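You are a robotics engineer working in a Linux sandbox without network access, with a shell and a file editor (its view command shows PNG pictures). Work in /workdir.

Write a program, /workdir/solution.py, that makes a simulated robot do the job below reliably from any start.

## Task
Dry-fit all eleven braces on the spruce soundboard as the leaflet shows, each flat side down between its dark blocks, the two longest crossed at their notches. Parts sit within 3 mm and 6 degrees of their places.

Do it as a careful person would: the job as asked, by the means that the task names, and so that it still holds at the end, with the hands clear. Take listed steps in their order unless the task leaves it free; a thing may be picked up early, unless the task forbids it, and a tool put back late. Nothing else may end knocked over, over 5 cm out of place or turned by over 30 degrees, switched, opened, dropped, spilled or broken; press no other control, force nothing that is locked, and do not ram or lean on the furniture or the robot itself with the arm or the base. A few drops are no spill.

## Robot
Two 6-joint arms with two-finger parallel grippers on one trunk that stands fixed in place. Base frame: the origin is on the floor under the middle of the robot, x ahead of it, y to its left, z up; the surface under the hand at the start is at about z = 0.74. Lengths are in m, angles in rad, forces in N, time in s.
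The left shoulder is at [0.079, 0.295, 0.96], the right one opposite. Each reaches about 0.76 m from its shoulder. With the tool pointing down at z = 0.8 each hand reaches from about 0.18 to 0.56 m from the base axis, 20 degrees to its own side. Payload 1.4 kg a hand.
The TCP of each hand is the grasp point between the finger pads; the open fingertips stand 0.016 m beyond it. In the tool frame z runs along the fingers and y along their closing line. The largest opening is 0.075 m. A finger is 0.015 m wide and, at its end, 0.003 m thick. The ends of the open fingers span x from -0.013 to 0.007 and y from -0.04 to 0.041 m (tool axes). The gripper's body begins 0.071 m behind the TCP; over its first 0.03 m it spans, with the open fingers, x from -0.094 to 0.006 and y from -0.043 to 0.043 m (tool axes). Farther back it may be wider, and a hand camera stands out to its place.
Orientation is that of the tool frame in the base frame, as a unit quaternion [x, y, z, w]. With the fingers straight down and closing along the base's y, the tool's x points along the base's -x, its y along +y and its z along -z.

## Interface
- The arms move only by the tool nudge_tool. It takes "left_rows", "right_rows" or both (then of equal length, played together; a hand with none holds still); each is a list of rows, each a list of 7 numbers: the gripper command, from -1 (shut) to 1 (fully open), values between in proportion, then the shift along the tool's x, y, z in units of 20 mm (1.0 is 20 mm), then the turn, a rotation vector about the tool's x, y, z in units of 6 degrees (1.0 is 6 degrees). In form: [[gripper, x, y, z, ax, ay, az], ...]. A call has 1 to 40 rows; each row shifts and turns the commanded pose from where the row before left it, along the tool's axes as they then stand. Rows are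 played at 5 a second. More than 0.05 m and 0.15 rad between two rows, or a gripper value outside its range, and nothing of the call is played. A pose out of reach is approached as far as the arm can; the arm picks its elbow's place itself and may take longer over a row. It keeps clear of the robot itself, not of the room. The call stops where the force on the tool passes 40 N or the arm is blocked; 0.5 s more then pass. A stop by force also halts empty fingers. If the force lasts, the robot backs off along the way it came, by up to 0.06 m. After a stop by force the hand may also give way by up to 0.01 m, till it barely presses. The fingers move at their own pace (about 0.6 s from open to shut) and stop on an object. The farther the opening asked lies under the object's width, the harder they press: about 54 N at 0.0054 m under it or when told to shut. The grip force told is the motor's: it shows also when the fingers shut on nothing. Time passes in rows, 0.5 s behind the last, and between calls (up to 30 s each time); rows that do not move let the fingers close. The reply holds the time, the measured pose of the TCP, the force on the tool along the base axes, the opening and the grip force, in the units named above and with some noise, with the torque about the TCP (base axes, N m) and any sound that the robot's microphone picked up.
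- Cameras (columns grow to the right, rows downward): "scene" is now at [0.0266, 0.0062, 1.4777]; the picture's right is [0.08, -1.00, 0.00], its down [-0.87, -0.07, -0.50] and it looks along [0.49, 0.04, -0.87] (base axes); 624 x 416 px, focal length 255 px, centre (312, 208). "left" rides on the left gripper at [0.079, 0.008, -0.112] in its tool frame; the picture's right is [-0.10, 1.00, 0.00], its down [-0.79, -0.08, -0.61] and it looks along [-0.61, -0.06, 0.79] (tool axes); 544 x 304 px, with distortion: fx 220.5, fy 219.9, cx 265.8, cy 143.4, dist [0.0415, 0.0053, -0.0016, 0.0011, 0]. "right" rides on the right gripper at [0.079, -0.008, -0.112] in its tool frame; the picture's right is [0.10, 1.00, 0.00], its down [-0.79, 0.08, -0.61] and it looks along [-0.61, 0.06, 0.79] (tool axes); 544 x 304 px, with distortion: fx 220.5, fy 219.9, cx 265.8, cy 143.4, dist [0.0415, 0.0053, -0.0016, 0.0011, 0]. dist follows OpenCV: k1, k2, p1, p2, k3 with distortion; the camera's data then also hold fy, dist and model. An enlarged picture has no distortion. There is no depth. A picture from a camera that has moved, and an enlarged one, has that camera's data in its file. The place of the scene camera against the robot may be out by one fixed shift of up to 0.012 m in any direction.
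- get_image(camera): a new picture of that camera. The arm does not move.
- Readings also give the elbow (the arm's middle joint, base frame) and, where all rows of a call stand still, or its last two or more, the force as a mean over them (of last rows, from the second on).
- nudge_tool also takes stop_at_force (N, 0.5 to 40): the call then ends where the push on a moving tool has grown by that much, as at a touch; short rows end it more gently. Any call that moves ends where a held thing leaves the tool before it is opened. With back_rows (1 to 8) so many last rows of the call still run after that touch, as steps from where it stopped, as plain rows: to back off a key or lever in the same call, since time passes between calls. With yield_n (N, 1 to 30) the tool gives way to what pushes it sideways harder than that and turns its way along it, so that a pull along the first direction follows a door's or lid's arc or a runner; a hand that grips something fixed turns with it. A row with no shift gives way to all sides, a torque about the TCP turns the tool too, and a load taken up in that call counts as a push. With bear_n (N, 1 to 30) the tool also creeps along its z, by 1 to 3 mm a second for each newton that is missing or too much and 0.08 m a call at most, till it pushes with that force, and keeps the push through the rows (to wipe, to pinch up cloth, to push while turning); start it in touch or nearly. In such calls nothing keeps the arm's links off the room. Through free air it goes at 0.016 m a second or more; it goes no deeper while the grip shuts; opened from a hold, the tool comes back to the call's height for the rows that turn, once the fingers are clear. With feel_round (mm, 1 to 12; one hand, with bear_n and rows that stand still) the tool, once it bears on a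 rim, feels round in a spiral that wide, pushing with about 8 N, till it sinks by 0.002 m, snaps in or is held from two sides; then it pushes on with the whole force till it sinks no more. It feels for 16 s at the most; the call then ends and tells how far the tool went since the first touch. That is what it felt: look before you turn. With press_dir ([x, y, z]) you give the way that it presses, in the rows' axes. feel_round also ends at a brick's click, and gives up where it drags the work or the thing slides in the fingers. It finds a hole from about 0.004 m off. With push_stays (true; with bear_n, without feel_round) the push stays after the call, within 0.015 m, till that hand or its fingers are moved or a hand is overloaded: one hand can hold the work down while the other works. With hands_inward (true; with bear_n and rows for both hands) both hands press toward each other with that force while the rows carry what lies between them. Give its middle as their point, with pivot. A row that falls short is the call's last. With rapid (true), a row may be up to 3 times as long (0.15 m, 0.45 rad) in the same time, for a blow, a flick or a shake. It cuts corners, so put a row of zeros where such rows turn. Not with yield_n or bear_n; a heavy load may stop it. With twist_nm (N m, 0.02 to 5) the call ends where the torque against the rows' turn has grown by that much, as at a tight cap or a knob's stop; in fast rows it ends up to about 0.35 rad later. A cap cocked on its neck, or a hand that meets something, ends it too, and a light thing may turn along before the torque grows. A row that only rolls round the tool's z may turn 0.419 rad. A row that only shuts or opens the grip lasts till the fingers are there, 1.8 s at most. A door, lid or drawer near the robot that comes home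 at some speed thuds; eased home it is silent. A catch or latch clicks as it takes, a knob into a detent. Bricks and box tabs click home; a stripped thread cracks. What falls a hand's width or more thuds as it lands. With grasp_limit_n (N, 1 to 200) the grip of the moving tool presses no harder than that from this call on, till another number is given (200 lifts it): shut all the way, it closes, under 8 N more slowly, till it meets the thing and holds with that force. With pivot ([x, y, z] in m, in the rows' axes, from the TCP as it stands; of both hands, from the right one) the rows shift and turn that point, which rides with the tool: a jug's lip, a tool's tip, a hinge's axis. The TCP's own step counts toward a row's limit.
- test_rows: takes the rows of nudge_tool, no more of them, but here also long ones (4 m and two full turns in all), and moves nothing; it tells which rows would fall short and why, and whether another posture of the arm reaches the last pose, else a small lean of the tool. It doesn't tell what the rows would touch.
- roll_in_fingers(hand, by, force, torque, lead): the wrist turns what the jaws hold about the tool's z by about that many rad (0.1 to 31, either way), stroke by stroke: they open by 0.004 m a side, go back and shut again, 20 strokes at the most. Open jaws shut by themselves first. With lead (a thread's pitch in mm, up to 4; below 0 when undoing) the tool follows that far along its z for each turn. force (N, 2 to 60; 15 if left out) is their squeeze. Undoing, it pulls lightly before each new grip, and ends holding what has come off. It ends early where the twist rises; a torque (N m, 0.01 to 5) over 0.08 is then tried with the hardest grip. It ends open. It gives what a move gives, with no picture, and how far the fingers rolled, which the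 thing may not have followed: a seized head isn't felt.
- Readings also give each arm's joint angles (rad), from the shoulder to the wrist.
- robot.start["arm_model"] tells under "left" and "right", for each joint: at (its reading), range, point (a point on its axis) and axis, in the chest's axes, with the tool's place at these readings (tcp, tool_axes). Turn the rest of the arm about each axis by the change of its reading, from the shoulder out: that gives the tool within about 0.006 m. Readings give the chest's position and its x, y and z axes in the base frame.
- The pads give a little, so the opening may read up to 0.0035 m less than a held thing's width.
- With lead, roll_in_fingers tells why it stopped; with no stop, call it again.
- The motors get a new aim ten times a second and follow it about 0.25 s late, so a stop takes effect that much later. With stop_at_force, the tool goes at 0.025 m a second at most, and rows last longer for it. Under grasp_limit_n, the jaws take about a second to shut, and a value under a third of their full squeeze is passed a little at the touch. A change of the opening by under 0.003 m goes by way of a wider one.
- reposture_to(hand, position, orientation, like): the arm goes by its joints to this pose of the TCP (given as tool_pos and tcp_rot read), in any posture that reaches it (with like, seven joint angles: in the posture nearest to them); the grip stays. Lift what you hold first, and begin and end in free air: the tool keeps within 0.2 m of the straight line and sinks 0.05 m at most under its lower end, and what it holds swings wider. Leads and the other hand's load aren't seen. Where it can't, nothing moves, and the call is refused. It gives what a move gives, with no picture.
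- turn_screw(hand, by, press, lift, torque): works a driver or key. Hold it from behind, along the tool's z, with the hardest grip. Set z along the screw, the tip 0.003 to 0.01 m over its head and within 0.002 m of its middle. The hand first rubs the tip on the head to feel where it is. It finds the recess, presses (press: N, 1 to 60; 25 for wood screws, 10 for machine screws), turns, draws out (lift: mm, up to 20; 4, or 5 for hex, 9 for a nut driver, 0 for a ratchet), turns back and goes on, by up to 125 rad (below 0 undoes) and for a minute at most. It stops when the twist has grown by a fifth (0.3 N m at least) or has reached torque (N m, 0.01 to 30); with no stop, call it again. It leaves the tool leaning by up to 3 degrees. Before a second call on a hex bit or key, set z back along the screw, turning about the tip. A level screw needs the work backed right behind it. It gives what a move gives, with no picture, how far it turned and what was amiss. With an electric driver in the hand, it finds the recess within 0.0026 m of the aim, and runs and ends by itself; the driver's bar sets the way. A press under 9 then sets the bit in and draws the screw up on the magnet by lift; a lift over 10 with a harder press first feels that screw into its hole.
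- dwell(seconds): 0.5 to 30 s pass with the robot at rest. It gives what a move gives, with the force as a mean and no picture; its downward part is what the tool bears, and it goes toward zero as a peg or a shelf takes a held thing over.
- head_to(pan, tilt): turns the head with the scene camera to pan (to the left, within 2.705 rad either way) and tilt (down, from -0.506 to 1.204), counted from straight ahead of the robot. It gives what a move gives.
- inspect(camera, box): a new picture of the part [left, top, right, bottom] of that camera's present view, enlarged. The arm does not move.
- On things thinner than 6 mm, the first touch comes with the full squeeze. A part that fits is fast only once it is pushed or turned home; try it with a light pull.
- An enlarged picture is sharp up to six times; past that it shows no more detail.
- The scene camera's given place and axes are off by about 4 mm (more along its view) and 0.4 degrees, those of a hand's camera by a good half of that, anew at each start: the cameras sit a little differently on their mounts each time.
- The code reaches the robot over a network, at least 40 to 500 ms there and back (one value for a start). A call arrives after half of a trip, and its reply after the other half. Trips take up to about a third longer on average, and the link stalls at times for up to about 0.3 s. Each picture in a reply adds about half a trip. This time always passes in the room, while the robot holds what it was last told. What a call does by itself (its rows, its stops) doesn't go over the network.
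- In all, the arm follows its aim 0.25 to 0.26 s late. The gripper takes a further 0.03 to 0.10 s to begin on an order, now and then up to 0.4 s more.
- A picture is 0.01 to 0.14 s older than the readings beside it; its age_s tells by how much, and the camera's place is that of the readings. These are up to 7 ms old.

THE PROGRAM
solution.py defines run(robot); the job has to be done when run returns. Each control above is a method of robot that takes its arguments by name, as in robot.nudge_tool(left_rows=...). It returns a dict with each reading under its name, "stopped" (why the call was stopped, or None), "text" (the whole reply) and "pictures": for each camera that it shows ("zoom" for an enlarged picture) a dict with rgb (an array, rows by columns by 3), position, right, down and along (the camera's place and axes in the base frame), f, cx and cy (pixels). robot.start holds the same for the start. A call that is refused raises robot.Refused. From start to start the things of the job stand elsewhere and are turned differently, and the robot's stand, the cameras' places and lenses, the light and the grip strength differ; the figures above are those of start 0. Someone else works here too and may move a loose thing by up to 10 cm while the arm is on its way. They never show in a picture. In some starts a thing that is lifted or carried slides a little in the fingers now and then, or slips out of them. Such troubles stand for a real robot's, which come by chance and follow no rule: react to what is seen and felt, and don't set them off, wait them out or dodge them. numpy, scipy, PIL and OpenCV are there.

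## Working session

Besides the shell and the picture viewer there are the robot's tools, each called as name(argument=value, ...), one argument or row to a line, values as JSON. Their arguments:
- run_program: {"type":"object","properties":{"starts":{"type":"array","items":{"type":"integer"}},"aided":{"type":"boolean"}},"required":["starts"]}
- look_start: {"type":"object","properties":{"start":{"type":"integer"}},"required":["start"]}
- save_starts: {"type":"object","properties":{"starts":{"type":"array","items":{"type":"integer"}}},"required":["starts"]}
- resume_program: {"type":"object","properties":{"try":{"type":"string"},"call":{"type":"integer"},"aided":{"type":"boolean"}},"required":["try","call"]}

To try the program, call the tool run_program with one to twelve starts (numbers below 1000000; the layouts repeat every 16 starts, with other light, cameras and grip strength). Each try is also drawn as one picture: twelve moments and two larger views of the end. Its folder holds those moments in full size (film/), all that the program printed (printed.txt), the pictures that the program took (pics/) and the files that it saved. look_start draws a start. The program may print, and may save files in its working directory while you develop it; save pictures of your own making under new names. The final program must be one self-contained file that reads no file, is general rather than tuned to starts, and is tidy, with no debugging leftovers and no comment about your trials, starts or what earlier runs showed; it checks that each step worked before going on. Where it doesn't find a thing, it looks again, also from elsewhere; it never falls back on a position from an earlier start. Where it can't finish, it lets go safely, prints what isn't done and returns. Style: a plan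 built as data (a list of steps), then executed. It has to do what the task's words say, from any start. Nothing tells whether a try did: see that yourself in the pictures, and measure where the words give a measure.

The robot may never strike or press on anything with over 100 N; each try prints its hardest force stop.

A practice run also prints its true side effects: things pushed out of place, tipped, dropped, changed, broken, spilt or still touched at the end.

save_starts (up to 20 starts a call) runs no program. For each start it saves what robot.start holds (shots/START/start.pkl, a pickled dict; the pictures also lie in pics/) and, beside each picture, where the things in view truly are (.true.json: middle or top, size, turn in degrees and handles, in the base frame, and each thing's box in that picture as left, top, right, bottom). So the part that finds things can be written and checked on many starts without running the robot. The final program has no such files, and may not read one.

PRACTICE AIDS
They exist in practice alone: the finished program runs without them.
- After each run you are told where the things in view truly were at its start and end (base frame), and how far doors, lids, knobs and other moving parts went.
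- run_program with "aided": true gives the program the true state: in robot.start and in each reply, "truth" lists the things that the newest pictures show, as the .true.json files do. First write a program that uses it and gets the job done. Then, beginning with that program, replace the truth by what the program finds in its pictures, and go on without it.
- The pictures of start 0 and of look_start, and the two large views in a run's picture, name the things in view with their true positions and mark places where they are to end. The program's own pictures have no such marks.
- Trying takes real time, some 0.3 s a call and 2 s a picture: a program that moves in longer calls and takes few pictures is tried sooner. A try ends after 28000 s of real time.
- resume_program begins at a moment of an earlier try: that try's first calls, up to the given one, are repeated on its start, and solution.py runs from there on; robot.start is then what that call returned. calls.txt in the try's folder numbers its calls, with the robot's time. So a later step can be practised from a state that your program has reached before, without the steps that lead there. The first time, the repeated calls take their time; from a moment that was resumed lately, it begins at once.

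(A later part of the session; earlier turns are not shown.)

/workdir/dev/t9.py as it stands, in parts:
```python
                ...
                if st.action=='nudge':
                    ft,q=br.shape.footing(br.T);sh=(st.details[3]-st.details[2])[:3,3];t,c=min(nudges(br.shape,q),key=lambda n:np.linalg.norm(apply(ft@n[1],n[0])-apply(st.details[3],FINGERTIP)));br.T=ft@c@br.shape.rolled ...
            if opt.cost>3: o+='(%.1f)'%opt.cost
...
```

```bash
cd /workdir && cat src/a_kin.py src/b_fit.py
```

```text
import collections
import copy
import functools
import itertools
import math

import cv2
import numpy as np
from scipy.spatial import cKDTree
from scipy.spatial.transform import Rotation

# ---------------------------------------------------------------- poses

EX, EY, EZ = np.eye(3)
DEG = math.pi / 180
HANDS = ("left", "right")
SIDE = {"left": 1.0, "right": -1.0}
OTHER = {"left": "right", "right": "left"}


def rot(vector):
    """Rotation matrix of a rotation vector."""
    return cv2.Rodrigues(np.asarray(vector, float))[0]


def rotvec(matrix):
    return Rotation.from_matrix(matrix).as_rotvec()


def pose(rotation=None, position=(0, 0, 0)):
    T = np.eye(4)
    if rotation is not None:
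        T[:3, :3] = rotation
    T[:3, 3] = position
    return T


def inv(T):
    return pose(T[:3, :3].T, -T[:3, :3].T @ T[:3, 3])


def apply(T, points):
    return np.asarray(points) @ T[:3, :3].T + T[:3, 3]


def apply_each(poses, points):
    return points @ poses[:, :3, :3].transpose(0, 2, 1) + poses[:, None, :3, 3]


def motion(x):
    """Pose of six numbers: a shift and a rotation vector."""
    return pose(rot(x[3:6]), x[:3])


def offset(A, B):
    """The six numbers that lead from A to B, in A's axes."""
    D = inv(A) @ B
    return np.r_[D[:3, 3], rotvec(D[:3, :3])]


def distance(A, B, lever):
    """How far two poses are apart, a turn counting as much as it moves the end of a lever."""
    return np.linalg.norm(offset(A, B) * [1, 1, 1, lever, lever, lever])


def shifted(T, by):
    return pose(T[:3, :3], T[:3, 3] + by)


def between(A, B, part):
    turn = rot(part * rotvec(A[:3, :3].T @ B[:3, :3]))
    return pose(A[:3, :3] @ turn, A[:3, 3] + part * (B[:3, 3] - A[:3, 3]))


def orthonormal(matrix):
    u, _, vt = np.linalg.svd(matrix)
    return u @ vt


def unit(v):
    return v / np.maximum(np.linalg.norm(v, axis=-1, keepdims=True), 1e-12)


def wrap(angle):
    return (angle + math.pi) % (2 * math.pi) - math.pi


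def yaw_of(T):
    return math.atan2(T[1, 0], T[0, 0])


def tool_turn(heading, pitch=0.0, roll=0.0):
    """Fingers down, the camera looking toward heading; pitch swings the tips that way."""
    return rot(heading * EZ) @ rot(roll * EX) @ rot(-pitch * EY) @ np.diag([-1.0, 1.0, -1.0])


# ---------------------------------------------------------------- kinematics

SHOULDER_AT = np.array([0.06, 0.30, 0.96])
SHOULDER_OUT, UPPER_ARM, FOREARM, WRIST_DROP = 0.02, 0.264, (0.245, 0.06), 0.074
WRIST_IN_TOOL = np.array([-0.044, 0.0, -0.1663])
JOINT_LOW = np.array([-2.58, -1.535, 0.035, -1.535, -1.535, -2.059])
JOINT_HIGH = np.array([2.58, 2.059, 3.054, 1.535, 1.535, 2.059])
FULL_STRETCH = UPPER_ARM + math.hypot(*FOREARM)


def arm_frames(hand, q):
    """Tool pose, and a point on and the direction of each joint's axis."""
    R, p = np.eye(3), SHOULDER_AT * [1, SIDE[hand], 1]
    links = ((EZ, (SHOULDER_OUT, 0, 0)), (EY, (0, 0, UPPER_ARM)), (EY, (FOREARM[0], 0, FOREARM[1])),
             (EY, (0, 0, -WRIST_DROP)), (EX, (0, 0, 0)), (EZ, WRIST_IN_TOOL))
    points, axes = [], []
    for (axis, link), angle in zip(links, q - np.array([0, 0, 1, 1, 0, 0]) * math.pi / 2):
        points.append(p)
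        axes.append(R @ axis)
        R = R @ rot(axis * angle)
        p = p + R @ link
    return pose(R * [-1, 1, -1], p), np.array(points), np.array(axes)


def forward(hand, q):
    return arm_frames(hand, q)[0]


def inverse(hand, T):
    """Elbow-up joint angles for tool poses (..., 4, 4), and the stretch that the arm has left."""
    R = T[..., :3, :3]
    w = T[..., :3, 3] + R @ WRIST_IN_TOOL - SHOULDER_AT * [1, SIDE[hand], 1]
    swing = np.arctan2(w[..., 1], w[..., 0])
    out = np.stack([np.cos(swing), np.sin(swing), 0 * swing], -1)
    across = np.stack([-np.sin(swing), np.cos(swing), 0 * swing], -1)
    x, y, z = R[..., 0], R[..., 1], R[..., 2]
    lean = np.arcsin(np.clip((z * across).sum(-1), -1, 1))
    nod = np.arctan2(-(z * out).sum(-1), -z[..., 2])
    spin = np.arctan2(-(x * across).sum(-1), (y * across).sum(-1))
    r = np.hypot(w[..., 0], w[..., 1]) - SHOULDER_OUT + WRIST_DROP * np.sin(nod)
    h = w[..., 2] + WRIST_DROP * np.cos(nod)
    d, fore = np.hypot(r, h), math.hypot(*FOREARM)
    bend = np.arccos(np.clip((d * d - UPPER_ARM ** 2 - fore ** 2) / (2 * UPPER_ARM * fore), -1, 0.99))
    lift = np.arctan2(r, h) - np.arctan2(fore * np.sin(bend), UPPER_ARM + fore * np.cos(bend))
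    elbow = bend + math.atan2(FOREARM[1], FOREARM[0])
    return np.stack([swing, lift, elbow, nod - lift - elbow + math.pi, lean, spin], -1), FULL_STRETCH - d


def joint_room(q):
    return np.minimum(q - JOINT_LOW, JOINT_HIGH - q).min(-1)


def joints_as_read(hand, q):
    s = SIDE[hand]
    return [-s * q[0], q[1], 0.0, q[2], q[3], math.pi / 2 + s * q[4], s * q[5]]


# ---------------------------------------------------------------- the robot's bulk

FINGER = np.array([  # Outline of a pad in the tool's x and z, and the finger's thickness there.
    (0.007, -0.068, 0.024), (0.007, -0.030, 0.012), (0.007, -0.014, 0.006), (0.007, 0.0, 0.004),
    (0.007, 0.0135, 0.003), (0.005, 0.0155, 0.003), (-0.005, 0.0155, 0.003), (-0.007, 0.0135, 0.003),
    (-0.018, 0.0, 0.004), (-0.029, -0.014, 0.006), (-0.042, -0.030, 0.012), (-0.094, -0.062, 0.024)])
PAD = np.insert(FINGER[:, :2], 1, 0, axis=1)
PAD_POINT = np.array([0, 0, 0.010])  # Where the pads bear on a brace, in the tool's axes.
FINGERTIP = PAD[:, 2].max() * EZ


def box(low, high):
    return np.array([[x, y, z] for x in (low[0], high[0]) for y in (low[1], high[1]) for z in (low[2], high[2])])


def finger_solids(gap):
    """Both fingers as convex slices, in the tool's axes."""
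    return [np.array([[x, side * (gap / 2 + outer * thick), z] for x, z, thick in FINGER[[i, i + 1, -2 - i, -1 - i]]
                      for outer in (0, 1)]) for i in range(len(FINGER) // 2 - 1) for side in (-1, 1)]


PALM = box((-0.096, -0.047, -0.135), (0.008, 0.047, -0.062))
HAND_CAMERA = apply(pose(rot(-0.66 * EY), (0.09, 0, -0.126)), box((-0.014, -0.022, -0.013), (0.014, 0.022, 0.013)))
CAMERA_STALK = np.vstack([box((0, -0.016, -0.12), (0.008, 0.016, -0.085)), HAND_CAMERA[:4]])
WRIST = box((-0.079, -0.035, -0.2), (-0.009, 0.035, -0.135))
HAND_SOLIDS = [PALM, HAND_CAMERA, CAMERA_STALK, WRIST]


def off_trunk(poses):
    """For tool poses: how much nearer to the trunk's upper front edge the robot would let the hand come."""
    balls, radii = np.array([HAND_CAMERA.mean(0), (-0.036, 0, -0.09), (0, 0, 0)]), (0.010, 0.079, 0.037)
    centres = balls @ np.swapaxes(poses[..., :3, :3], -1, -2) + poses[..., None, :3, 3]
    return (np.linalg.norm(np.maximum(centres[..., ::2] - (0.157, 0.866), 0), axis=-1) - radii).min(-1)


def limb_solids(hand, q):
    """Upper arm, elbow, forearm and the wrist's motors as boxes in the base frame."""
    _, joints, axes = arm_frames(hand, q)
    knee = joints[2] + rot(axes[1] * (q[1] + q[2] - math.pi / 2)) @ EZ * FOREARM[1]
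    chain, half, solids = [joints[1], joints[2], knee, joints[3], joints[4], joints[4] + 0.06 * axes[4]], 0.037, []
    for a, b in zip(chain, chain[1:]):
        along = unit(b - a)
        frame = pose(np.column_stack([along, axes[1], np.cross(along, axes[1])]), a)
        solids.append(apply(frame, box((-half, -half, -half), (np.linalg.norm(b - a) + half, half, half))))
    return solids


def filled(solids, count=3):
    """Points on and in convex solids: along the lines between their corners."""
    points = [np.linspace(a, b, count) for solid in solids for i, a in enumerate(solid) for b in solid[:i]]
    return np.unique(np.round(np.vstack(points), 4), axis=0)


def gravity_torques(T, joints, axes):
    """What the arm's own weight asks of each joint, roughly, in N m."""
    centres = np.array([(joints[1] + joints[2]) / 2, (joints[2] + joints[3]) / 2, joints[4], joints[4],
                        apply(T, (-0.04, 0, -0.09))])
    weights = 9.81 * np.array([1.47, 0.98, 0.47, 0.4, 0.7])
    carried = np.arange(5) >= np.arange(6)[:, None] - 1
    levers = ((centres - joints[:, None]) * (weights * carried)[..., None]).sum(1)
    return (np.cross(levers, -EZ) * axes).sum(1)

# ---------------------------------------------------------------- fitting shapes to pictures

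class Body:
    """A pose, against a parent body if there is one. With a spread (in its own axes) a fit may move it."""

    def __init__(self, local, spread=None, parent=None):
        self.prior, self.local, self.parent = local.copy(), local.copy(), parent
        self.information = None if spread is None else np.diag(1 / np.square(spread))
        self.covariance = None if spread is None else np.diag(np.square(spread))

    @property
    def T(self):
        return self.local if self.parent is None else self.parent.T @ self.local

    def as_fitted(self):
        """A new body whose prior is what the last fit left of this one."""
        body = Body(self.T)
        body.information = np.linalg.inv(self.covariance)
        return body

    def undo_fit(self):
        self.local, self.covariance = self.prior.copy(), np.linalg.inv(self.information)

    def free_links(self):
        above = [] if self.parent is None else self.parent.free_links()
        return above if self.information is None else above + [self]


class View:
    """An undistorted picture, taken by the body camera."""

    def __init__(self, picture, camera):
        self.rgb = np.asarray(picture["rgb"]).astype(np.float32)
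        self.f = picture["f"]
        self.centre = np.array([picture["cx"], picture["cy"]]) - 0.5
        self.camera = camera
        self.hidden = np.zeros(self.rgb.shape[:2], np.uint8)
        self.aligned = True  # False where the soundboard's blocks belie the camera's pose.

    @property
    def T(self):
        return self.camera.T

    def taken_by(self, camera):
        view = copy.copy(self)
        view.camera = camera
        return view

    def project(self, points):
        X = apply(inv(self.T), points)
        return self.f * X[..., :2] / np.maximum(X[..., 2:], 1e-3) + self.centre, X[..., 2]

    def rays(self, pixels):
        xy = (np.asarray(pixels, float) - self.centre) / self.f
        return np.concatenate([xy, np.ones_like(xy[..., :1])], -1) @ self.T[:3, :3].T

    def on_level(self, pixels, z):
        rays, eye = self.rays(pixels), self.T[:3, 3]
        return eye + rays * (z - eye[2]) / rays[..., 2:]

    def inside(self, pixels, margin=0.0):
        size = np.array(self.rgb.shape[1::-1]) - 1
        return ((pixels >= margin) & (pixels <= size - margin)).all(-1)

    def sample(self, pixels, image=None):
        pixels = pixels.astype(np.float32)
        return cv2.remap(self.rgb if image is None else image, pixels[..., 0], pixels[..., 1],
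                         cv2.INTER_LINEAR, borderMode=cv2.BORDER_REPLICATE)

    def paint(self, solids, grow=0):
        """Mask of convex solids, each given by its corners."""
        mask = np.zeros(self.rgb.shape[:2], np.uint8)
        to_camera, near = inv(self.T), 0.012
        for corners in solids:
            X = apply(to_camera, corners)
            front, back = X[X[:, 2] >= near], X[X[:, 2] < near]
            if not len(front):
                continue
            if len(back):
                part = (near - front[:, None, 2:]) / (back[None, :, 2:] - front[:, None, 2:])
                front = np.vstack([front, (front[:, None] + part * (back - front[:, None])).reshape(-1, 3)])
            pixels = self.f * front[:, :2] / front[:, 2:] + self.centre
            cv2.fillConvexPoly(mask, cv2.convexHull(np.round(pixels * 4).astype(np.int32)), 1, shift=2)
        return grown(mask, grow)


def grown(mask, by):
    if by < 1:
        return mask
    return cv2.dilate(mask, cv2.getStructuringElement(cv2.MORPH_ELLIPSE, (2 * int(by) + 1,) * 2))


def lookup(mask, pixels):
    columns = np.clip(np.round(pixels[..., 0]), 0, mask.shape[1] - 1).astype(int)
    rows = np.clip(np.round(pixels[..., 1]), 0, mask.shape[0] - 1).astype(int)
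    return mask[rows, columns]


def loft_edges(sections, spacing):
    """Points along the edges of a solid through convex sections: place, direction, both face normals."""
    following = np.roll(sections, -1, 1)
    faces = unit(np.cross(following[1:] - sections[:-1], sections[1:] - following[:-1]))
    cap = np.tile(unit(np.cross(*(sections[0, 1:3] - sections[0, 0]))), (1, sections.shape[1], 1))
    faces = np.concatenate([-cap, faces, cap])
    edges = []

    def add(a, b, one, other):
        length = np.linalg.norm(b - a)
        if length > 0.001 and one @ other < 0.93:
            count = max(round(length / spacing), min(4, round(length / 0.0016)), 1)
            parts = (np.arange(count) + 0.75) / (count + 0.5)
            edges.extend([a + part * (b - a), (b - a) / length, one, other] for part in parts)

    for i, j in np.ndindex(sections.shape[:2]):
        add(sections[i, j], following[i, j], faces[i, j], faces[i + 1, j])
        if i:
            add(sections[i - 1, j], sections[i, j], faces[i, j], faces[i, j - 1])
    return np.array(edges)


def prism(outline, length):
    """The two sections of an anticlockwise (y, z) outline drawn out along x."""
    return np.array([[[end * length / 2, y, z] for y, z in outline] for end in (-1, 1)])


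def moved_edges(T, edges):
    out = edges @ T[:3, :3].T
    out[:, 0] += T[:3, 3]
    return out


class Shape:
    """Something that can be fitted to pictures: convex solids, and weighted points along their edges."""
    SMEAR = (-1, 0, 1)  # Pixels along an edge over which its colours are averaged.

    def __init__(self, solids, edges):
        self.solids, self.edges, self.weights = solids, edges, np.ones(len(edges))

    def shows(self, faces, facing):
        """Which edges to look for, given their faces' normals and how many of the two face the camera."""
        return facing == 1


class Sighting:
    """The edges of one shape in one view. The shape says what its edges look like."""
    CHOICES = 3

    def __init__(self, view, shape, body, relief=None, hidden=None):
        self.view, self.shape, self.body, self.relief = view, shape, body, relief
        self.hidden = view.hidden if hidden is None else hidden
        self.points = np.zeros((0, 3))
        self.miss = np.zeros(0)
        self.in_frame = 0

    def visible(self):
        """The edge points that should show: index, pixel, outward normal, whether lit and whether on a crease."""
        view, T, eye = self.view, self.body.T, self.view.T[:3, 3]
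        edges = moved_edges(T, self.shape.edges)
        pixels, depth = view.project(edges[:, 0])
        facing = (edges[:, 2:] * (eye - edges[:, :1])).sum(2) > 0
        order = np.argsort(-3 * facing - edges[:, 2:, 2], axis=1)
        faces = np.take_along_axis(edges[:, 2:], order[..., None], 1)
        shows = self.shape.shows(faces, facing.sum(1))
        index = np.flatnonzero(shows & (depth > 0.02) & view.inside(pixels, 3))
        P, D, pixels, faces, crease = edges[index, 0], edges[index, 1], pixels[index], faces[index], facing[index].all(1)
        outward = faces[:, 1] + np.where(crease, -1, 1)[:, None] * faces[:, 0]
        across = np.cross(D, eye - P)
        normals = unit((across @ view.T[:3, :3])[:, :2]) * np.sign((across * outward).sum(1))[:, None]
        own = view.paint([apply(T, solid) for solid in self.shape.solids])
        keep = (lookup(own, pixels + 1.8 * normals) + lookup(own, pixels + 3 * normals) == 0) | crease
        self.in_frame = keep.sum()
        for along in (-2, 0, 2):
            keep &= lookup(self.hidden, pixels + along * normals) == 0
        if self.relief is not None:
            keep &= ~self.relief.hides(P, eye)
        return index[keep], pixels[keep], normals[keep], faces[keep, 0, 2] > 0.5, crease[keep]

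    def search(self, reach):
        """Finds, across each edge point, the likeliest edges within reach (pixels)."""
        index, pixels, self.normals, lit, crease = self.visible()
        self.points, self.weights = self.shape.edges[index, 0], self.shape.weights[index]
        if not len(pixels):
            return
        along = np.arange(-math.ceil(reach) - 2, math.ceil(reach) + 2.1, 0.5)
        tangents = self.normals[:, ::-1] * [1, -1]
        lines = pixels[:, None] + along[:, None] * self.normals[:, None]
        colours = np.mean([self.view.sample(lines + k * tangents[:, None]) for k in self.shape.SMEAR], 0)
        strength = self.shape.edge_strength(colours, lit[:, None], crease[:, None])
        before, middle, after = strength[:, :-2], strength[:, 1:-1], strength[:, 2:]
        peaks = np.where((middle >= before) & (middle > after), middle, 0)
        best = np.argsort(-peaks, 1)[:, :self.CHOICES]
        before, middle, after, peaks = (np.take_along_axis(a, best, 1) for a in (before, middle, after, peaks))
        fine = np.clip(0.5 * (before - after) / np.minimum(before - 2 * middle + after, -1e-6), -0.5, 0.5)
        self.found = (pixels * self.normals).sum(1)[:, None] + along[4] + 0.5 * (best + fine)
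        self.trust = np.clip(peaks, 0, 1) * np.sqrt(np.maximum(peaks, 0) / np.maximum(peaks[:, :1], 1e-6))

    def equations(self, scale):
        """Misses in pixels, their weights, the points in the world and the misses' gradients there."""
        X = apply(self.body.T, self.points)
        pixels, depth = self.view.project(X)
        misses = (pixels * self.normals).sum(1)[:, None] - self.found
        weights = self.trust / (1 + (misses / scale) ** 2) ** 2
        rows, best = np.arange(len(X)), weights.argmax(1)
        self.miss = np.where(self.trust[rows, best] > 0.15, misses[rows, best], np.inf)
        slant = -((pixels - self.view.centre) * self.normals).sum(1, keepdims=True)
        gradient = np.hstack([self.view.f * self.normals, slant]) / depth[:, None]
        return misses[rows, best], weights[rows, best] * self.weights, X, gradient @ self.view.T[:3, :3].T

    def hits(self, within=1.0):
        return np.abs(self.miss) < within

    def share(self):
        """The part of the expected outline that was found."""
        return self.hits().sum() / (len(self.miss) + 2)

    def belied(self):
        """Whether a good stretch of the outline should show, and does not."""
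        return len(self.miss) > 25 and self.hits(1.5).mean() < 0.5


def fit(sightings, reaches):
    """Moves the free bodies till the shapes' edges lie on the edges in the pictures."""
    bodies = list(dict.fromkeys(b for s in sightings for b in s.body.free_links() + s.view.camera.free_links()))
    place = {b: slice(6 * i, 6 * i + 6) for i, b in enumerate(bodies)}
    size = 6 * len(bodies)
    for reach in reaches:
        for s in sightings:
            s.search(reach)
        for scale in (0.7 * reach, 0.5 * reach, 0.4 * reach):
            H, g = np.zeros((size, size)), np.zeros(size)
            for b in bodies:
                H[place[b], place[b]] += b.information
                g[place[b]] += b.information @ offset(b.local, b.prior)
            for s in sightings:
                if not len(s.points):
                    s.miss = np.zeros(0)
                    continue
                miss, weight, X, gradient = s.equations(scale)
                J = np.zeros((len(X), size))
                for mover, sign in ((s.body, 1), (s.view.camera, -1)):
                    for b in mover.free_links():
                        local = gradient @ b.T[:3, :3]
                        J[:, place[b]] += sign * np.hstack([local, np.cross(apply(inv(b.T), X), local)])
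                weight = weight / max(1.0, scale) ** 2
                H += J.T @ (J * weight[:, None])
                g -= J.T @ (weight * miss)
            change = np.linalg.solve(H, g)
            for b in bodies:
                b.local = b.local @ motion(change[place[b]])
    covariance = np.linalg.inv(H)
    for b in bodies:
        b.covariance = covariance[place[b], place[b]]


def hunt(sightings, mover, spread):
    """Rough search, ahead of a fit, for the pose of mover that lays the shapes on the blobs they make."""
    random, spread = np.random.default_rng(0), np.asarray(spread)
    tries = random.normal(size=(4000, 6))
    tries[0] = 0
    clues = [s.shape.blobs(s.view) * (s.hidden == 0) for s in sightings]
    for stage in range(7):
        turns = Rotation.from_rotvec(tries[:, 3:] * spread[3:]).as_matrix()
        score = -0.002 * np.square(tries).sum(1)
        for s, clue in zip(sightings, clues):
            X = apply(inv(mover.T) @ s.body.T, s.shape.middles) @ turns.transpose(0, 2, 1)
            pixels, _ = s.view.project(apply(mover.T, X + (tries[:, :3] * spread[:3])[:, None]))
            score += (lookup(clue, pixels) * s.view.inside(pixels)).mean(1)
        best = tries[np.argsort(-score)[:25]]
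        tries = np.vstack([best, np.repeat(best, 32, 0) + random.normal(size=(800, 6)) * 0.35 * 0.65 ** stage])
    change = motion(best[0] * spread)
    mover.local = mover.local @ (change if mover in sightings[0].body.free_links() else inv(change))


def blurred(image, sigma):
    return cv2.GaussianBlur(image.astype(np.float32), (0, 0), sigma)
```

```bash
cd /workdir && sed -i 's/;t,c=min(nudges/;t,c,_=min(nudges/' dev/t9.py && (python3 dev/t9.py 5 2>&1 | cut -c1-260 &  python3 dev/t9.py 8 2>&1 | cut -c1-260; wait); sed -n '110,$p' src/c_shapes.py
```

```text
8 15s 0:L+0/0 1:R+9/37 2:R-3/0>L+3/0 3:L-6/0 4:NUDGE[-75.   -7.5   0. ] tilt0>(4.3)R+0/0=HO(0.53,-0.03)=L-33/44(4.9) 5:R+0/27 6:L+0/27>R-0/14 7:L-3/14>R-0/37 8:L+0/14 9:R-4/27 10:L+4/27
5 16s 0:L+0/0 1:R+0/0>L+9/27 2:R+3/14>L+3/0 3:L+0/0 4:R-10/48 5:R-16/14 6:NUDGE[ 53.   0.   0.] tilt57>(22.8)NUDGE[ 53.   0.   0.] tilt55>(22.8)NUDGE[ 43.    3.5   0. ] tilt57>(17.7)NUDGE[-43.   -3.5   0. ] tilt51>(10.3) 7:L-0/44 8:L+3/14 9:R+7/44 10:L+7/14
        return [soundboard @ self.local @ pose(rot(turn * EZ)) for turn in turns]

    def blocks(self):
        """The sections of the dark blocks round the slot's ends. A finger brace's inner end has no end block."""
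        outline = np.array([(0, 0), (4.5, 0), (4.5, 4.8), (1.6, 4.8), (0, 2.9)]) * MM
        finger = self.shape in (LONG_FINGER, SHORT_FINGER)
        reach, half = self.shape.length / 2, self.shape.width / 2 + (0.8 if finger else 0.55) * MM
        placed = []
        for end in (-1, 1):
            inner, outer = (-12.6 * MM, -3.5 * MM) if finger and end < 0 else (-9.4 * MM, 5.2 * MM)
            if outer > 0:
                placed.append((-end * 90, (end * (reach + 0.8 * MM), 0, 0), 2 * half))
            for side in (-1, 1):
                placed.append((90 - side * 90, (end * (reach + (inner + outer) / 2), side * half, 0), outer - inner))
        return [apply(self.local @ pose(rot(angle * DEG * EZ), at), prism(outline, length))
                for angle, at, length in placed]


LEAFLET_ORDER = [
    Slot(LONG_CROSS, -25.47, -17.03, 45), Slot(SHORT_CROSS, 19.11, -10.70, 135),
    Slot(NECK_GRAFT, 0, 188.68, 0), Slot(SHOULDER_BAR, 0, 148.60, 0),
    Slot(LONG_TONE, -8.03, -112.70, 8), Slot(MEDIUM_TONE, 20.00, -149.76, 8), Slot(SHORT_TONE, 19.00, -185.79, 8),
    Slot(LONG_FINGER, 74.65, -16.11, 45), Slot(LONG_FINGER, -74.65, -16.11, 135),
    Slot(SHORT_FINGER, 104.04, -56.10, 45), Slot(SHORT_FINGER, -104.04, -56.10, 135),
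]


class BlocksShape(Shape):
    """The dark blocks, by which the soundboard is known."""
    SMEAR = (0,)

    def __init__(self):
        blocks = [block for slot in LEAFLET_ORDER for block in slot.blocks()]
        super().__init__([block.reshape(-1, 3) for block in blocks],
                         np.vstack([loft_edges(block, 2.5 * MM) for block in blocks]))
        self.middles = np.array([solid.mean(0) for solid in self.solids])

    @staticmethod
    def blobs(view):
        red, green = view.rgb[..., 0], view.rgb[..., 1]
        around = cv2.morphologyEx(green, cv2.MORPH_CLOSE, np.ones((21, 21)))
        dark = (green < 0.55 * around) & (around > 50) & (red > 1.2 * green) & (view.hidden == 0)
        return blurred(dark, 2.5) - blurred(dark, 10)

    @staticmethod
    def edge_strength(colours, lit, crease):
        green = colours[..., 1]
        rise = (green[:, 4:-2] - green[:, 2:-4]) / (0.12 * (green.max(1, keepdims=True) + 10))
        return rise * (green[:, :-6] < 0.75 * green[:, 6:])


class FeltShape(Shape):
    """The felt of a brace board (a tray, for short), inside its wooden rim."""
    HALF, RIM = np.array([156, 69, 0]) * MM, np.array([4, 4, 0]) * MM

    def __init__(self):
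        x, y, _ = self.HALF
        sections = prism([(-y, -0.1 * MM), (y, -0.1 * MM), (y, 0), (-y, 0)], 2 * x)
        super().__init__([sections.reshape(-1, 3)], loft_edges(sections, 4 * MM))

    @staticmethod
    def edge_strength(colours, lit, crease):
        red, warm = colours[..., 0], warmth(colours)
        return (red[:, 4:-2] - red[:, 2:-4]) / 15 * (warm[:, 6:] > warm[:, :-6] + 0.1)


def pegs(holders):
    """The middles of a tray's pegs, for holders given as (brace, x, y) in mm."""
    return np.array([[x * MM + end * (shape.length / 2 - 9 * MM), y * MM + side * (shape.width / 2 + 3 * MM), 3.5 * MM]
                     for shape, x, y in holders for end in (-1, 1) for side in (-1, 1)])


def mirrored(half, z=0.0):
    """A closed outline on the soundboard from its one half, given in mm."""
    return np.array([(x, y, z) for x, y in half] + [(-x, y, z) for x, y in half[::-1]]) * MM


BLOCKS, FELT = BlocksShape(), FeltShape()
PEG_PATTERNS = [
    pegs([(LONG_CROSS, 0, -48), (SHOULDER_BAR, 52, 0), (SHORT_FINGER, -115, 0), (LONG_FINGER, -112, 48),
          (LONG_FINGER, -10, 48), (SHORT_TONE, 93, 48)]),
    pegs([(SHORT_CROSS, 0, 48), (LONG_TONE, 62, 0), (SHORT_FINGER, -105, 0), (NECK_GRAFT, -88, -48),
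          (MEDIUM_TONE, 81, -48)]),
]
SOUNDBOARD_OUTLINE = mirrored([
    (42, 224), (77, 219), (98, 208), (114, 185), (120, 152), (117, 120), (109, 85), (105, 52), (110, 20), (125, -10),
    (142, -40), (158, -80), (165, -120), (157, -155), (132, -188), (92, -210), (47, -221), (12, -225)])
BRIDGE_PLATE = mirrored([(41, -40), (77, -76)], z=2)
SOUNDHOLE = mirrored([(40 * math.sin(a), 88 + 40 * math.cos(a)) for a in np.linspace(0, math.pi, 13)], z=-2.5)
```

```bash
cd /workdir && cat src/d_survey.py
```

```text
# ---------------------------------------------------------------- finding things in the scene picture

class Grid:
    """A raster over the table, seen from above: rows run along x, columns along y."""
    LOW, HIGH = np.array([0.1, -0.8]), np.array([0.96, 0.8])

    def __init__(self, cell):
        self.cell = cell
        self.shape = tuple(np.round((self.HIGH - self.LOW) / cell).astype(int))

    def places(self, z):
        xy = np.stack(np.indices(self.shape), -1) * self.cell + self.LOW
        return np.dstack([xy, np.full(self.shape, z)])

    def pixels(self, points):
        return ((np.asarray(points)[..., :2] - self.LOW) / self.cell)[..., ::-1]

    def photo(self, view, image, z):
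        pixels, _ = view.project(self.places(z))
        return view.sample(pixels, image.astype(np.float32)) * view.inside(pixels)

    def matches(self, image, points, weights, angles):
        """For a pattern of weighted points: the best score at each cell, and the angle that gives it."""
        pad = int(np.linalg.norm(points, axis=1).max() / self.cell) + 1
        padded = np.pad(image.astype(np.float32), pad)
        best, best_angle = np.full(self.shape, -np.inf, np.float32), np.zeros(self.shape)
        for angle in angles:
            cells = np.round((points @ rot(angle * EZ).T)[:, :2] / self.cell).astype(int) + pad
            score = sum(float(weight) * padded[i:i + self.shape[0], j:j + self.shape[1]]
                        for (i, j), weight in zip(cells, weights))
            best_angle[score > best] = angle
            best = np.maximum(best, score)
        return best, best_angle

    def peak(self, score, angle, z):
        cell = np.unravel_index(score.argmax(), self.shape)
        return pose(rot(angle[cell] * EZ), (*(np.array(cell) * self.cell + self.LOW), z))


class Relief:
    """The height of what stands on the table, by the millimetre."""
    GRID = Grid(MM)

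    def __init__(self, heights):
        self.heights = heights

    @classmethod
    def level(cls):
        return cls(np.full(cls.GRID.shape, TABLE_Z, np.float32))

    def at(self, points):
        return lookup(self.heights, self.GRID.pixels(points))

    def add(self, outline, convex=True):
        """Raises the ground within an outline to the outline's highest point."""
        pixels = np.clip(self.GRID.pixels(outline), 0, np.array(self.GRID.shape[::-1]) - 2)
        (left, top), (right, bottom) = pixels.min(0).astype(int), pixels.max(0).astype(int) + 2
        part, corners = self.heights[top:bottom, left:right], np.round((pixels - [left, top]) * 8).astype(np.int32)
        patch = np.zeros_like(part)
        cv2.fillPoly(patch, [cv2.convexHull(corners) if convex else corners], float(outline[:, 2].max()), shift=3)
        np.maximum(part, patch, out=part)

    def with_braces(self, braces):
        relief = Relief(self.heights.copy())
        for brace in braces:
            sections = apply(brace.T, brace.shape.sections)
            for one, other in zip(sections, sections[1:]):
                cuts = np.linspace(one, other, int(np.linalg.norm(other[0] - one[0]) / (8 * MM)) + 2)
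                for i in range(1, len(cuts)):
                    relief.add(cuts[i - 1:i + 1].reshape(-1, 3))
        return relief

    def widened(self, by):
        return Relief(grown(self.heights, round(by / MM)))

    def hides(self, points, eye):
        steps = np.arange(1.5, 45, 1.5)[:, None] * MM
        line = points[:, None] + unit(eye - points)[..., None, :] * steps
        return (self.at(line) > line[..., 2] + 0.7 * MM).any(-1)

    def rest(self, shape, quarter, place, yaw):
        """The pose in which a brace comes to lie at that place, on whatever is under it."""
        along = np.linspace(-0.48, 0.48, 60) * shape.length
        across = np.array([-0.25, 0.25]) * shape.across(quarter)[0]
        level = pose(rot(yaw * EZ), place)
        ground = self.at(apply(level, along[:, None, None] * EX + across[:, None] * EY)).min(1)
        slopes = np.linspace(-0.6, 0.6, 481)
        lifts = (ground - slopes[:, None] * along).max(1)
        best = np.argmin(lifts + np.abs(slopes) * MM)
        tilted = pose(level[:3, :3] @ rot(-math.atan(slopes[best]) * EY), (place[0], place[1], lifts[best]))
        return tilted @ shape.rolled(quarter)


class Brace:
    """One brace and its pose, which is None while it is held or not found."""

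    def __init__(self, shape):
        self.shape, self.T, self.held = shape, None, False
        self.last_place = None
        self.attempts = 0  # To grip it where it now lies.

    def solids(self):
        return [apply(self.T, solid) for solid in self.shape.solids]

    def nearest_to(self, shape, T):
        """Where it comes nearest to a shape at the pose T, seen from above: the gap, and how much higher it is there."""
        apart = (apply(self.T, self.shape.middles)[:, None] - apply(T, shape.middles)).reshape(-1, 3)
        gaps = np.linalg.norm(apart[:, :2], axis=1) - (self.shape.width + shape.width) / 2
        return gaps.min(), apart[gaps.argmin(), 2]

    def lies_on(self, other):
        gap, higher = self.nearest_to(other.shape, other.T)
        lapped = self.shape is SHORT_CROSS and other.shape is LONG_CROSS
        return gap < 0 and higher > (-3 * MM if lapped else 3 * MM)


def resting_body(shape, T, shift=4 * MM, lift=MM):
    """A body for a brace that lies on something: free to slide and turn, less so to rise and tilt."""
    footing, quarter = shape.footing(T)
    spread = [shift, shift, lift, 30 * lift, 2 * lift / shape.length, 2 * shift / shape.length]
    return Body(shape.rolled(quarter), parent=Body(footing, spread))


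def seated_body(shape, seat):
    """A body for a brace between its blocks, with the little play that it has there."""
    return Body(seat, [0.6 * MM, 0.25 * MM, 0.1 * MM, 0.02, 0.001, 0.5 * MM / shape.length])


def sits(shape, T, seat):
    """Whether a brace at the pose T stands upright with both ends down between the blocks of a seat."""
    misses = apply(inv(seat) @ T, shape.ends) - shape.ends
    return np.abs(misses).max() < 2.2 * MM and T[2, 2] > math.cos(8 * DEG)


def likeness(sightings):
    """From 0 to 1: how closely a brace's outline was found, with extra weight on each of its ends."""
    close = np.concatenate([1 / (1 + (s.miss / 0.9) ** 2) for s in sightings])
    along = np.concatenate([s.points[:, 0] for s in sightings]) / (sightings[0].shape.length / 2)
    unseen = 0.3 * (sum(s.in_frame for s in sightings) - len(close))
    whole = (close.sum() + 0.3 * unseen) / (len(close) + unseen + 2)
    ends = [(close[end].sum() + 0.7 * whole) / (end.sum() + 1) for end in (along > 0.999, along < -0.999)]
    return 0.7 * whole + 0.15 * sum(ends)


def evidence(sightings):
    """How many more edge points speak for a fit than against it."""
    return sum((1 / (1 + (s.miss / 0.9) ** 2) - 0.4).sum() for s in sightings)


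def on_table(shift, turn):
    """The spread of a thing that can only slide and turn on what it lies on."""
    return [shift, shift, 1e-5, 1e-5, 1e-5, turn]


def find_soundboard(view):
    """The soundboard's rough pose, from the pattern of its blocks."""
    grid = Grid(4 * MM)
    dark = grid.photo(view, blurred(BLOCKS.blobs(view), 4), SOUNDBOARD_Z + BLOCK_HEIGHT / 2)
    ends = np.vstack([apply(slot.local, slot.shape.ends) for slot in LEAFLET_ORDER])
    score, angle = grid.matches(np.minimum(dark, 0.12), ends, np.ones(len(ends)), np.arange(0, 360, 2.5) * DEG)
    body = Body(grid.peak(score, angle, SOUNDBOARD_Z), on_table(0.05, 0.2))
    hunt([Sighting(view, BLOCKS, body)], body, on_table(4 * MM, 0.02))
    return body.T


def find_trays(view, felt):
    """The poses of the two trays, from a mask of their felt."""
    grid = Grid(4 * MM)
    felt = grid.photo(view, blurred(felt, 4), TRAY_Z)
    border = np.array([(x, y, 0) for x in np.linspace(-1, 1, 7) for y in np.linspace(-1, 1, 4)
                       if 1 in (abs(x), abs(y))])
    margin = np.array([6, 6, 0]) * MM
    points = np.vstack([border * (FELT.HALF - margin), border * (FELT.HALF + margin)])
    score, angle = grid.matches(felt, points, np.repeat([1, -1], len(border)), np.arange(-90, 90, 2) * DEG)
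    trays = []
    for _ in range(5):
        body = Body(grid.peak(score, angle, TRAY_Z), on_table(0.01, 0.05))
        score[np.linalg.norm(grid.places(TRAY_Z) - body.T[:3, 3], axis=-1) < 0.12] = -np.inf
        sighting = Sighting(view, FELT, body)
        fit([sighting], [10, 6, 3, 2])
        if sighting.share() > 0.45 and len(trays) < 2:
            trays.append(body.T)
    return trays


def tones(view, spruce):
    """How light and how warm each pixel is against samples of the spruce's colour, and whether it is greenish."""
    red, green, blue = np.moveaxis(np.log(blurred(view.rgb, 1.2) + 6) - np.log(np.median(spruce, 0) + 6), -1, 0)
    return red, red - blue, blurred(green - (red + blue) / 2, 1.5) > -0.065


def wooden_streaks(wood, explained):
    """The straight runs of unexplained wood in a mask, as pairs of end pixels."""
    depth = cv2.distanceTransform(wood & (1 - explained), cv2.DIST_L2, 5) + 0.01 * explained
    depth[[0, -1]] = depth[:, [0, -1]] = 0
    ridge = (depth > 2.5) & (depth > cv2.dilate(depth, np.ones((5, 5))) - 0.7)
    seeds = np.random.default_rng(0).permutation(np.argwhere(ridge)[:, ::-1].astype(float))
    angles = np.arange(0, 360, 0.75) * DEG
    ways = np.column_stack([np.cos(angles), np.sin(angles)])
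    streaks, half = [], len(ways) // 2

    def runs(starts, directions):
        values = lookup(depth, starts[:, None] + directions[:, None] * np.arange(0, 600, 2)[:, None])
        return values * np.cumprod(values > 0, 1) * (np.cumsum(values < 0.5, 1) < 20)

    while len(seeds):
        middle = seeds[:1]
        for _ in range(2):
            way = ways[runs(middle, ways).sum(1).reshape(2, half).sum(0).argmax()]
            across = way[::-1] * [1, -1]
            lanes = middle + np.arange(-4, 5, 2)[:, None] * across
            ends = np.array([middle[0] + w * (2 * np.nonzero(runs(lanes, w[None]) > 1.5)[1].max() + 2)
                             for w in (way, -way)])
            middle = seeds[[np.linalg.norm(seeds - ends.mean(0), axis=1).argmin()]]
        length, apart = np.linalg.norm(ends[0] - ends[1]), seeds - ends.mean(0)
        used = (np.abs(apart @ way) < length / 2 + 3) & (np.abs(apart @ across) < 6)
        seeds = seeds[~used & (np.linalg.norm(seeds - seeds[0], axis=1) > 8)]
        if length > 30:
            streaks.append(ends)
    return streaks


class Bench:
    """What is known of the things on the table."""

    def __init__(self):
        self.scene_error = None
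        self.soundboard = None
        self.trays = []
        self.braces = [Brace(slot.shape) for slot in LEAFLET_ORDER]
        self.ground, self.clear = Relief.level(), None

    def lying(self, without=None):
        return [brace for brace in self.braces if brace.T is not None and brace is not without]

    def missing(self):
        return [brace for brace in self.braces if brace.T is None and not brace.held]

    def relief(self, without=None):
        return self.ground.with_braces(self.lying(without))

    def blocks_in(self, view, body=None, hidden=None):
        """The sighting of the soundboard's blocks, less what the braces hide of them."""
        return Sighting(view, BLOCKS, body or Body(self.soundboard), Relief.level().with_braces(self.lying()), hidden)

    def seated_in(self, slot):
        """The brace that sits in a slot, or None."""
        for brace in self.lying():
            if brace.shape is slot.shape and any(sits(slot.shape, brace.T, seat) for seat in slot.seats(self.soundboard)):
                return brace
        return None

    def empty_slots(self):
        return [slot for slot in LEAFLET_ORDER if not self.seated_in(slot)]

    def seats_near(self, brace):
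        seats = [seat for slot in LEAFLET_ORDER if slot.shape is brace.shape for seat in slot.seats(self.soundboard)]
        return [seat for seat in seats
                if np.abs(apply(seat, brace.shape.ends) - apply(brace.T, brace.shape.ends)).max() < 20 * MM]

    def loose(self):
        seated = [self.seated_in(slot) for slot in LEAFLET_ORDER]
        return [brace for brace in self.lying() if brace not in seated]

    def first_to_clear(self, brace, slot):
        """The brace that has to be put aside before this one can go into its slot, or None."""
        seat = slot.seats(self.soundboard)[0]
        others = [other for other in self.loose() if other is not brace]
        crowd = [other for other in others if other.lies_on(brace)]
        crowd += [other for other in others if other.nearest_to(slot.shape, seat)[0] < 8 * MM]
        if not crowd:
            return None
        return next((other for other in others if other is not crowd[0] and other.lies_on(crowd[0])), crowd[0])

    def spruce_colours(self, view):
        pixels, depths = view.project(apply(self.soundboard, SOUNDBOARD_OUTLINE * 0.9))
        shows = (depths > 0) & view.inside(pixels) & (lookup(view.hidden, pixels) == 0)
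        return list(lookup(blurred(view.rgb, 1.2), pixels[shows]))

    def update(self, view):
        """Takes in a scene picture of the whole table. False if the soundboard does not show in it."""
        if not self.update_soundboard(view):
            return False
        light, warm, green = tones(view, self.spruce_colours(view))
        dull = (warm < -0.15) & (light < -0.35)
        self.trays = find_trays(view, dull & ~green)
        self.update_ground(view, mat=dull & green, paper=(warm < -0.15) & (light > -0.3), warm=warm)
        self.confirm_braces(view)
        self.find_braces(view, self.spruce_colours(view))
        under_braces = grown((self.relief().heights > self.ground.heights).astype(np.uint8), 15)
        self.clear |= under_braces & cv2.morphologyEx(self.clear, cv2.MORPH_CLOSE, np.ones((41, 41)))
        return True

    def update_soundboard(self, view):
        """Finds the soundboard. The first time, its being level also tells the scene camera's own error."""
        for guess in (self.soundboard, None):
            body = Body(find_soundboard(view) if guess is None else guess, on_table(0.05, 0.2))
            sighting = self.blocks_in(view, body)
            fit([sighting], [6, 4, 3, 2, 2])
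            if sighting.share() > 0.55:
                for brace in set(self.lying()) - set(self.loose()):
                    brace.T = body.T @ inv(self.soundboard) @ brace.T
                self.soundboard, self.scene_error = body.T, view.camera.local
                view.camera.information = None
                return True
        return False

    def update_ground(self, view, mat, paper, warm):
        """Builds the relief without the braces, and marks where the table is known to be clear."""
        grid = Relief.GRID
        mat, paper = ((grid.photo(view, mask & (view.hidden == 0), TABLE_Z) > 0.5).astype(np.uint8)
                      for mask in (mat, paper))
        mat = cv2.morphologyEx(mat, cv2.MORPH_OPEN, np.ones((5, 5)))
        paper = cv2.morphologyEx(paper, cv2.MORPH_OPEN, np.ones((9, 9)))
        behind = np.cumsum(np.maximum.accumulate(grown(paper, 5), 0), 0, np.float32) * MM
        self.ground = Relief(TABLE_Z + np.minimum(4 * behind + 0.02, 0.3) * (behind > 0))
        self.ground.add(apply(self.soundboard, SOUNDBOARD_OUTLINE), convex=False)
        for T in self.trays:
            self.ground.add(apply(T, box(-FELT.HALF - FELT.RIM, FELT.HALF + FELT.RIM)))
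        boards = (self.ground.heights > TABLE_Z + MM) & (behind == 0)
        _, labels, sizes, _ = cv2.connectedComponentsWithStats(
            cv2.morphologyEx(mat | boards, cv2.MORPH_CLOSE, np.ones((5, 5))))
        self.clear = (labels == 1 + sizes[1:, cv2.CC_STAT_AREA].argmax()).astype(np.uint8)
        for solid in BLOCKS.solids + [BRIDGE_PLATE]:
            self.ground.add(apply(self.soundboard, solid))
        for T in self.trays:
            patterns = [pattern * [way, way, 1] for pattern in PEG_PATTERNS for way in (1, -1)]
            for peg in max(patterns, key=lambda p: lookup(warm > 0, view.project(apply(T, p))[0]).mean()):
                self.ground.add(apply(T, peg + box((-4, -2, 0), (4, 2, 0)) * MM))

    def wood(self, view, warm, light):
        """A mask of what has the braces' colour, and one of the parts of table and boards that have it too."""
        def region(outline):
            pixels = np.clip(view.project(apply(self.soundboard, outline))[0], -2e4, 2e4)
            return cv2.fillPoly(np.zeros(warm.shape, np.uint8), [np.round(pixels).astype(np.int32)], 1)

        spruce = region(SOUNDBOARD_OUTLINE)
        rims = grown(spruce | region(SOUNDBOARD_OUTLINE - 20 * MM * EZ), 2) & grown(1 - spruce, 8)
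        for T in self.trays:
            outer = view.paint([apply(T, box(-FELT.HALF - FELT.RIM - 10 * MM * EZ, FELT.HALF + FELT.RIM))], 1)
            rims |= outer & grown(1 - view.paint([apply(T, FELT.solids[0])]), 1)
        corners = cv2.convexHull(cv2.findNonZero(self.clear))[:, 0, ::-1] * MM + Grid.LOW
        beyond = 1 - view.paint([np.column_stack([corners, np.full(len(corners), TABLE_Z)])])
        own = rims | grown(region(BRIDGE_PLATE) | region(SOUNDHOLE) | beyond, 2)
        own |= view.paint([apply(self.soundboard, solid) for solid in BLOCKS.solids], 2)
        wood = (warm > np.where(spruce, 0.08, -0.05)) & (light > -1.1) & (view.hidden == 0)
        return wood.astype(np.uint8), own

    def confirm_braces(self, view):
        """Forgets the pose of each brace that is no longer where it was."""
        for brace in self.lying():
            body = resting_body(brace.shape, brace.T, lift=0.01 * MM)
            sighting = Sighting(view, brace.shape, body, self.relief(brace))
            fit([sighting], [4, 2, 2])
            brace.last_place = brace.T[:3, 3]
            brace.T = body.T if likeness([sighting]) > 0.6 else None

    def find_braces(self, view, spruce):
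        """Searches a picture for the missing braces."""
        light, warm, _ = tones(view, spruce)
        wood, own = self.wood(view, warm, light)
        for least in (0.75, 0.62, 0.5):
            missing = self.missing()
            if not missing:
                return
            taken = view.paint([solid for b in self.lying() for solid in b.solids()], 1)
            found = self.candidates(view, wood, own | taken, {b.shape: None for b in missing}, loose=least < 0.7)
            for score, sighting in sorted(found, key=lambda item: -item[0]):
                brace = next((b for b in missing if b.T is None and b.shape is sighting.shape), None)
                middles = view.project(apply(sighting.body.T, sighting.shape.middles))[0]
                if brace and score > least and lookup(taken, middles).mean() < 0.4:
                    brace.T = sighting.body.T
                    taken |= view.paint(brace.solids(), 1)

    def candidates(self, view, wood, explained, shapes, loose):
        """Tries the shapes in their slots and, standing and lying, on every streak of wood of a fitting length."""
        found, relief, near_wood = [], self.relief(), grown(wood, 5 * loose)
        for slot in self.empty_slots():
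            if slot.shape in shapes:
                sighting = Sighting(view, slot.shape, seated_body(slot.shape, slot.seats(self.soundboard)[0]), relief)
                fit([sighting], [3, 2, 2])
                found.append((likeness([sighting]), sighting))
        for streak in wooden_streaks(wood, explained):
            for shape in shapes:
                for place, yaw in self.places_along(view, relief, streak, shape, loose):
                    for quarter, turn, doubt in shape.ways_to_lie():
                        T = relief.rest(shape, quarter, place, yaw + turn)
                        if lookup(near_wood, view.project(apply(T, shape.middles))[0]).mean() < 0.6:
                            continue
                        sighting = Sighting(view, shape, resting_body(shape, T), relief)
                        fit([sighting], [8, 4, 2])
                        found.append((likeness([sighting]) - doubt, sighting))
                        if found[-1][0] < 0.25:
                            break
        return found

    @staticmethod
    def places_along(view, relief, streak, shape, loose):
        """Places and directions in which a brace would show as that streak or, if loose, share an end with it."""
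        for anchor in (-1, 1) if loose else (0,):
            tried = []
            for level in (TABLE_Z, TRAY_Z, SOUNDBOARD_Z + 5 * MM):
                heights = np.full((2, 1), level)
                for _ in range(3):
                    a, b = view.on_level(streak, heights + 5 * MM)
                    spare, yaw = np.linalg.norm(b - a) - shape.length, math.atan2(b[1] - a[1], b[0] - a[0])
                    place = (a + b) / 2 + anchor * unit(b - a) * (spare / 2 - MM)
                    heights = apply(relief.rest(shape, 0, place, yaw), shape.ends)[:, 2:]
                fitting = spare > -0.55 * shape.length if loose else abs(spare) < 9 * MM
                if fitting and all(np.abs(heights - other).max() > 3 * MM for other in tried):
                    tried.append(heights)
                    yield place, yaw
```

```bash
cd /workdir && sed -n '1,/^class Arm:/p' src/e_arm.py; awk 'length>120{print FILENAME":"FNR": "length}' src/*.py | tr '\n' ' '
```

```text
# ---------------------------------------------------------------- the arms

class Setback(Exception):
    """A step did not go as planned; the job goes on from a fresh look at the table."""


class Rethink(Setback):
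    """A closer look has overtaken the plan; the job goes on from what that look has shown."""


class Link:
    """The line to the robot, with its latest readings."""

    def __init__(self, robot):
        self.robot, self.readings, self.first_pictures = robot, dict(robot.start), robot.start["pictures"]

    def call(self, control, **arguments):
        try:
            reply = getattr(self.robot, control)(**arguments)
        except self.robot.Refused as refusal:
            raise Setback(f"{control} was refused: {refusal}") from refusal
        self.readings.update(reply)
        return reply


def camera_pose(picture):
    return pose(orthonormal(np.column_stack([picture["right"], picture["down"], picture["along"]])),
                picture["position"])


class ArmModel:
    """Where a hand truly is for given readings, learnt from its camera's views of the soundboard.

    Its numbers, six to a row: the shoulder's pose error; for each joint its offset, its sag under load,
    its lag behind the command and its play under load; and the camera's pose error on its mount.
    """
    USUAL = np.array([[0, 0, 0, 0, -14, 0], [0, 0, 0, 0, 0, 0], [0, 0.8, 0, 5.2, 9.7, 0],
                      [-4, -0.7, 0, -0.5, -1.4, -0.9], [0, 0, 0, 1.5, 0, 3], [0, 0, 0, 0, 0, 0]]).ravel() * 1e-3
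    SPREAD = np.array([[12, 10, 8, 6, 8, 10], [10, 10, 10, 40, 40, 50], [0.1, 0.4, 0.7, 1, 2, 5],
                       [1.5, 1, 1, 1, 1, 1], [0.1, 0.1, 0.1, 2, 2, 2], [2.5, 2.5, 4, 5, 4, 4]]).ravel() * 1e-3
    SCATTER = np.array([0.4, 0.4, 0.4, 1.5, 1.5, 1.5]) * 1e-3
    PLANNING, WORKING, PASSING = (0.07, 4 * MM), (0.025, MM), (0.02, -15 * MM)  # Least joint room and stretch left.

    def __init__(self, hand, mount):
        self.hand, self.told_mount = hand, mount
        self.shoulder = pose(None, SHOULDER_AT * [1, SIDE[hand], 1])
        self.forget()

    def forget(self):
        self.samples, self.covariance = [], np.diag(self.SPREAD ** 2)
        self.adopt(self.USUAL)

    def adopt(self, numbers):
        self.numbers = numbers
        self.base = self.shoulder @ motion(numbers[:6]) @ inv(self.shoulder)
        self.per_joint = numbers[6:30].reshape(4, 6)
        self.mount = self.told_mount @ motion(numbers[30:])

    def causes(self, q, lead):
        torques = gravity_torques(*arm_frames(self.hand, q))
        return np.array([np.ones(6), torques, np.tanh(lead / 0.004), np.tanh(torques / 0.03)])

    def true_joints(self, q, lead=np.zeros(6)):
        return q + (self.per_joint * self.causes(q, lead)).sum(0)

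    def tool(self, q, lead=np.zeros(6)):
        return self.base @ forward(self.hand, self.true_joints(q, lead))

    def joints_for(self, T):
        """The joint readings at which the tool truly has the pose T."""
        q = wanted = inverse(self.hand, inv(self.base) @ T)[0]
        for _ in range(2):
            q = q + wanted - self.true_joints(q)
        return q

    def strain(self, poses, margins=PLANNING):
        """For true tool poses: 0 where the arm is at ease, more near its limits, infinite beyond them."""
        q, stretch = inverse(self.hand, inv(self.base) @ poses)
        room = joint_room(q - self.per_joint[0])
        strain = np.clip(1 - room / 0.3, 0, 1) ** 2 + np.clip(1 - stretch / 0.025, 0, 1) ** 2
        room = np.min([room, 4 * off_trunk(poses), 1.3 + SIDE[self.hand] * q[..., 0], 2.67 - q[..., 2]], 0)
        return np.where((room > margins[0]) & (stretch > margins[1]), strain, np.inf)

    def camera(self, q, lead):
        """The camera's pose, and how it changes (in its own axes) with each of the model's numbers."""
        T, joints, axes = arm_frames(self.hand, self.true_joints(q, lead))
        C = T @ self.mount

        def twists(points, directions):
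            return np.hstack([np.cross(directions, C[:3, 3] - points) @ C[:3, :3], directions @ C[:3, :3]]).T

        shifts = np.vstack([C[:3, :3].T, np.zeros((3, 3))])
        columns = [shifts, twists(self.shoulder[:3, 3], np.eye(3))]
        columns += [twists(joints, axes) * cause for cause in self.causes(q, lead)] + [np.eye(6)]
        return self.base @ C, np.hstack(columns)

    def doubt(self, q, lead):
        """The spread of the camera's predicted pose."""
        J = self.camera(q, lead)[1]
        return np.sqrt(np.diag(J @ self.covariance @ J.T) + self.SCATTER ** 2)

    def learn(self, q, lead, seen, covariance):
        self.samples.append((q, lead, seen, np.linalg.inv(covariance + np.diag(self.SCATTER ** 2))))
        for _ in range(3):
            H, g = np.diag(self.SPREAD ** -2), (self.USUAL - self.numbers) / self.SPREAD ** 2
            for q, lead, seen, weight in self.samples:
                C, J = self.camera(q, lead)
                miss = offset(C, seen)
                weight = weight / math.sqrt(1 + (miss @ weight @ miss / 30))
                H, g = H + J.T @ weight @ J, g + J.T @ weight @ miss
            self.covariance = np.linalg.inv(H)
            self.adopt(self.numbers + self.covariance @ g)


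class Arm:
src/b_fit.py:166: 121 src/c_shapes.py:86: 125 src/d_survey.py:107: 121 src/d_survey.py:250: 122 src/e_arm.py:197: 122 src/e_arm.py:390: 140 src/f_plan.py:19: 125 src/f_plan.py:73: 121 src/f_plan.py:75: 121 src/f_plan.py:156: 124 src/g_work.py:157: 121 src/g_work.py:368: 121 src/g_work.py:413: 136 src/g_work.py:477: 121 
```

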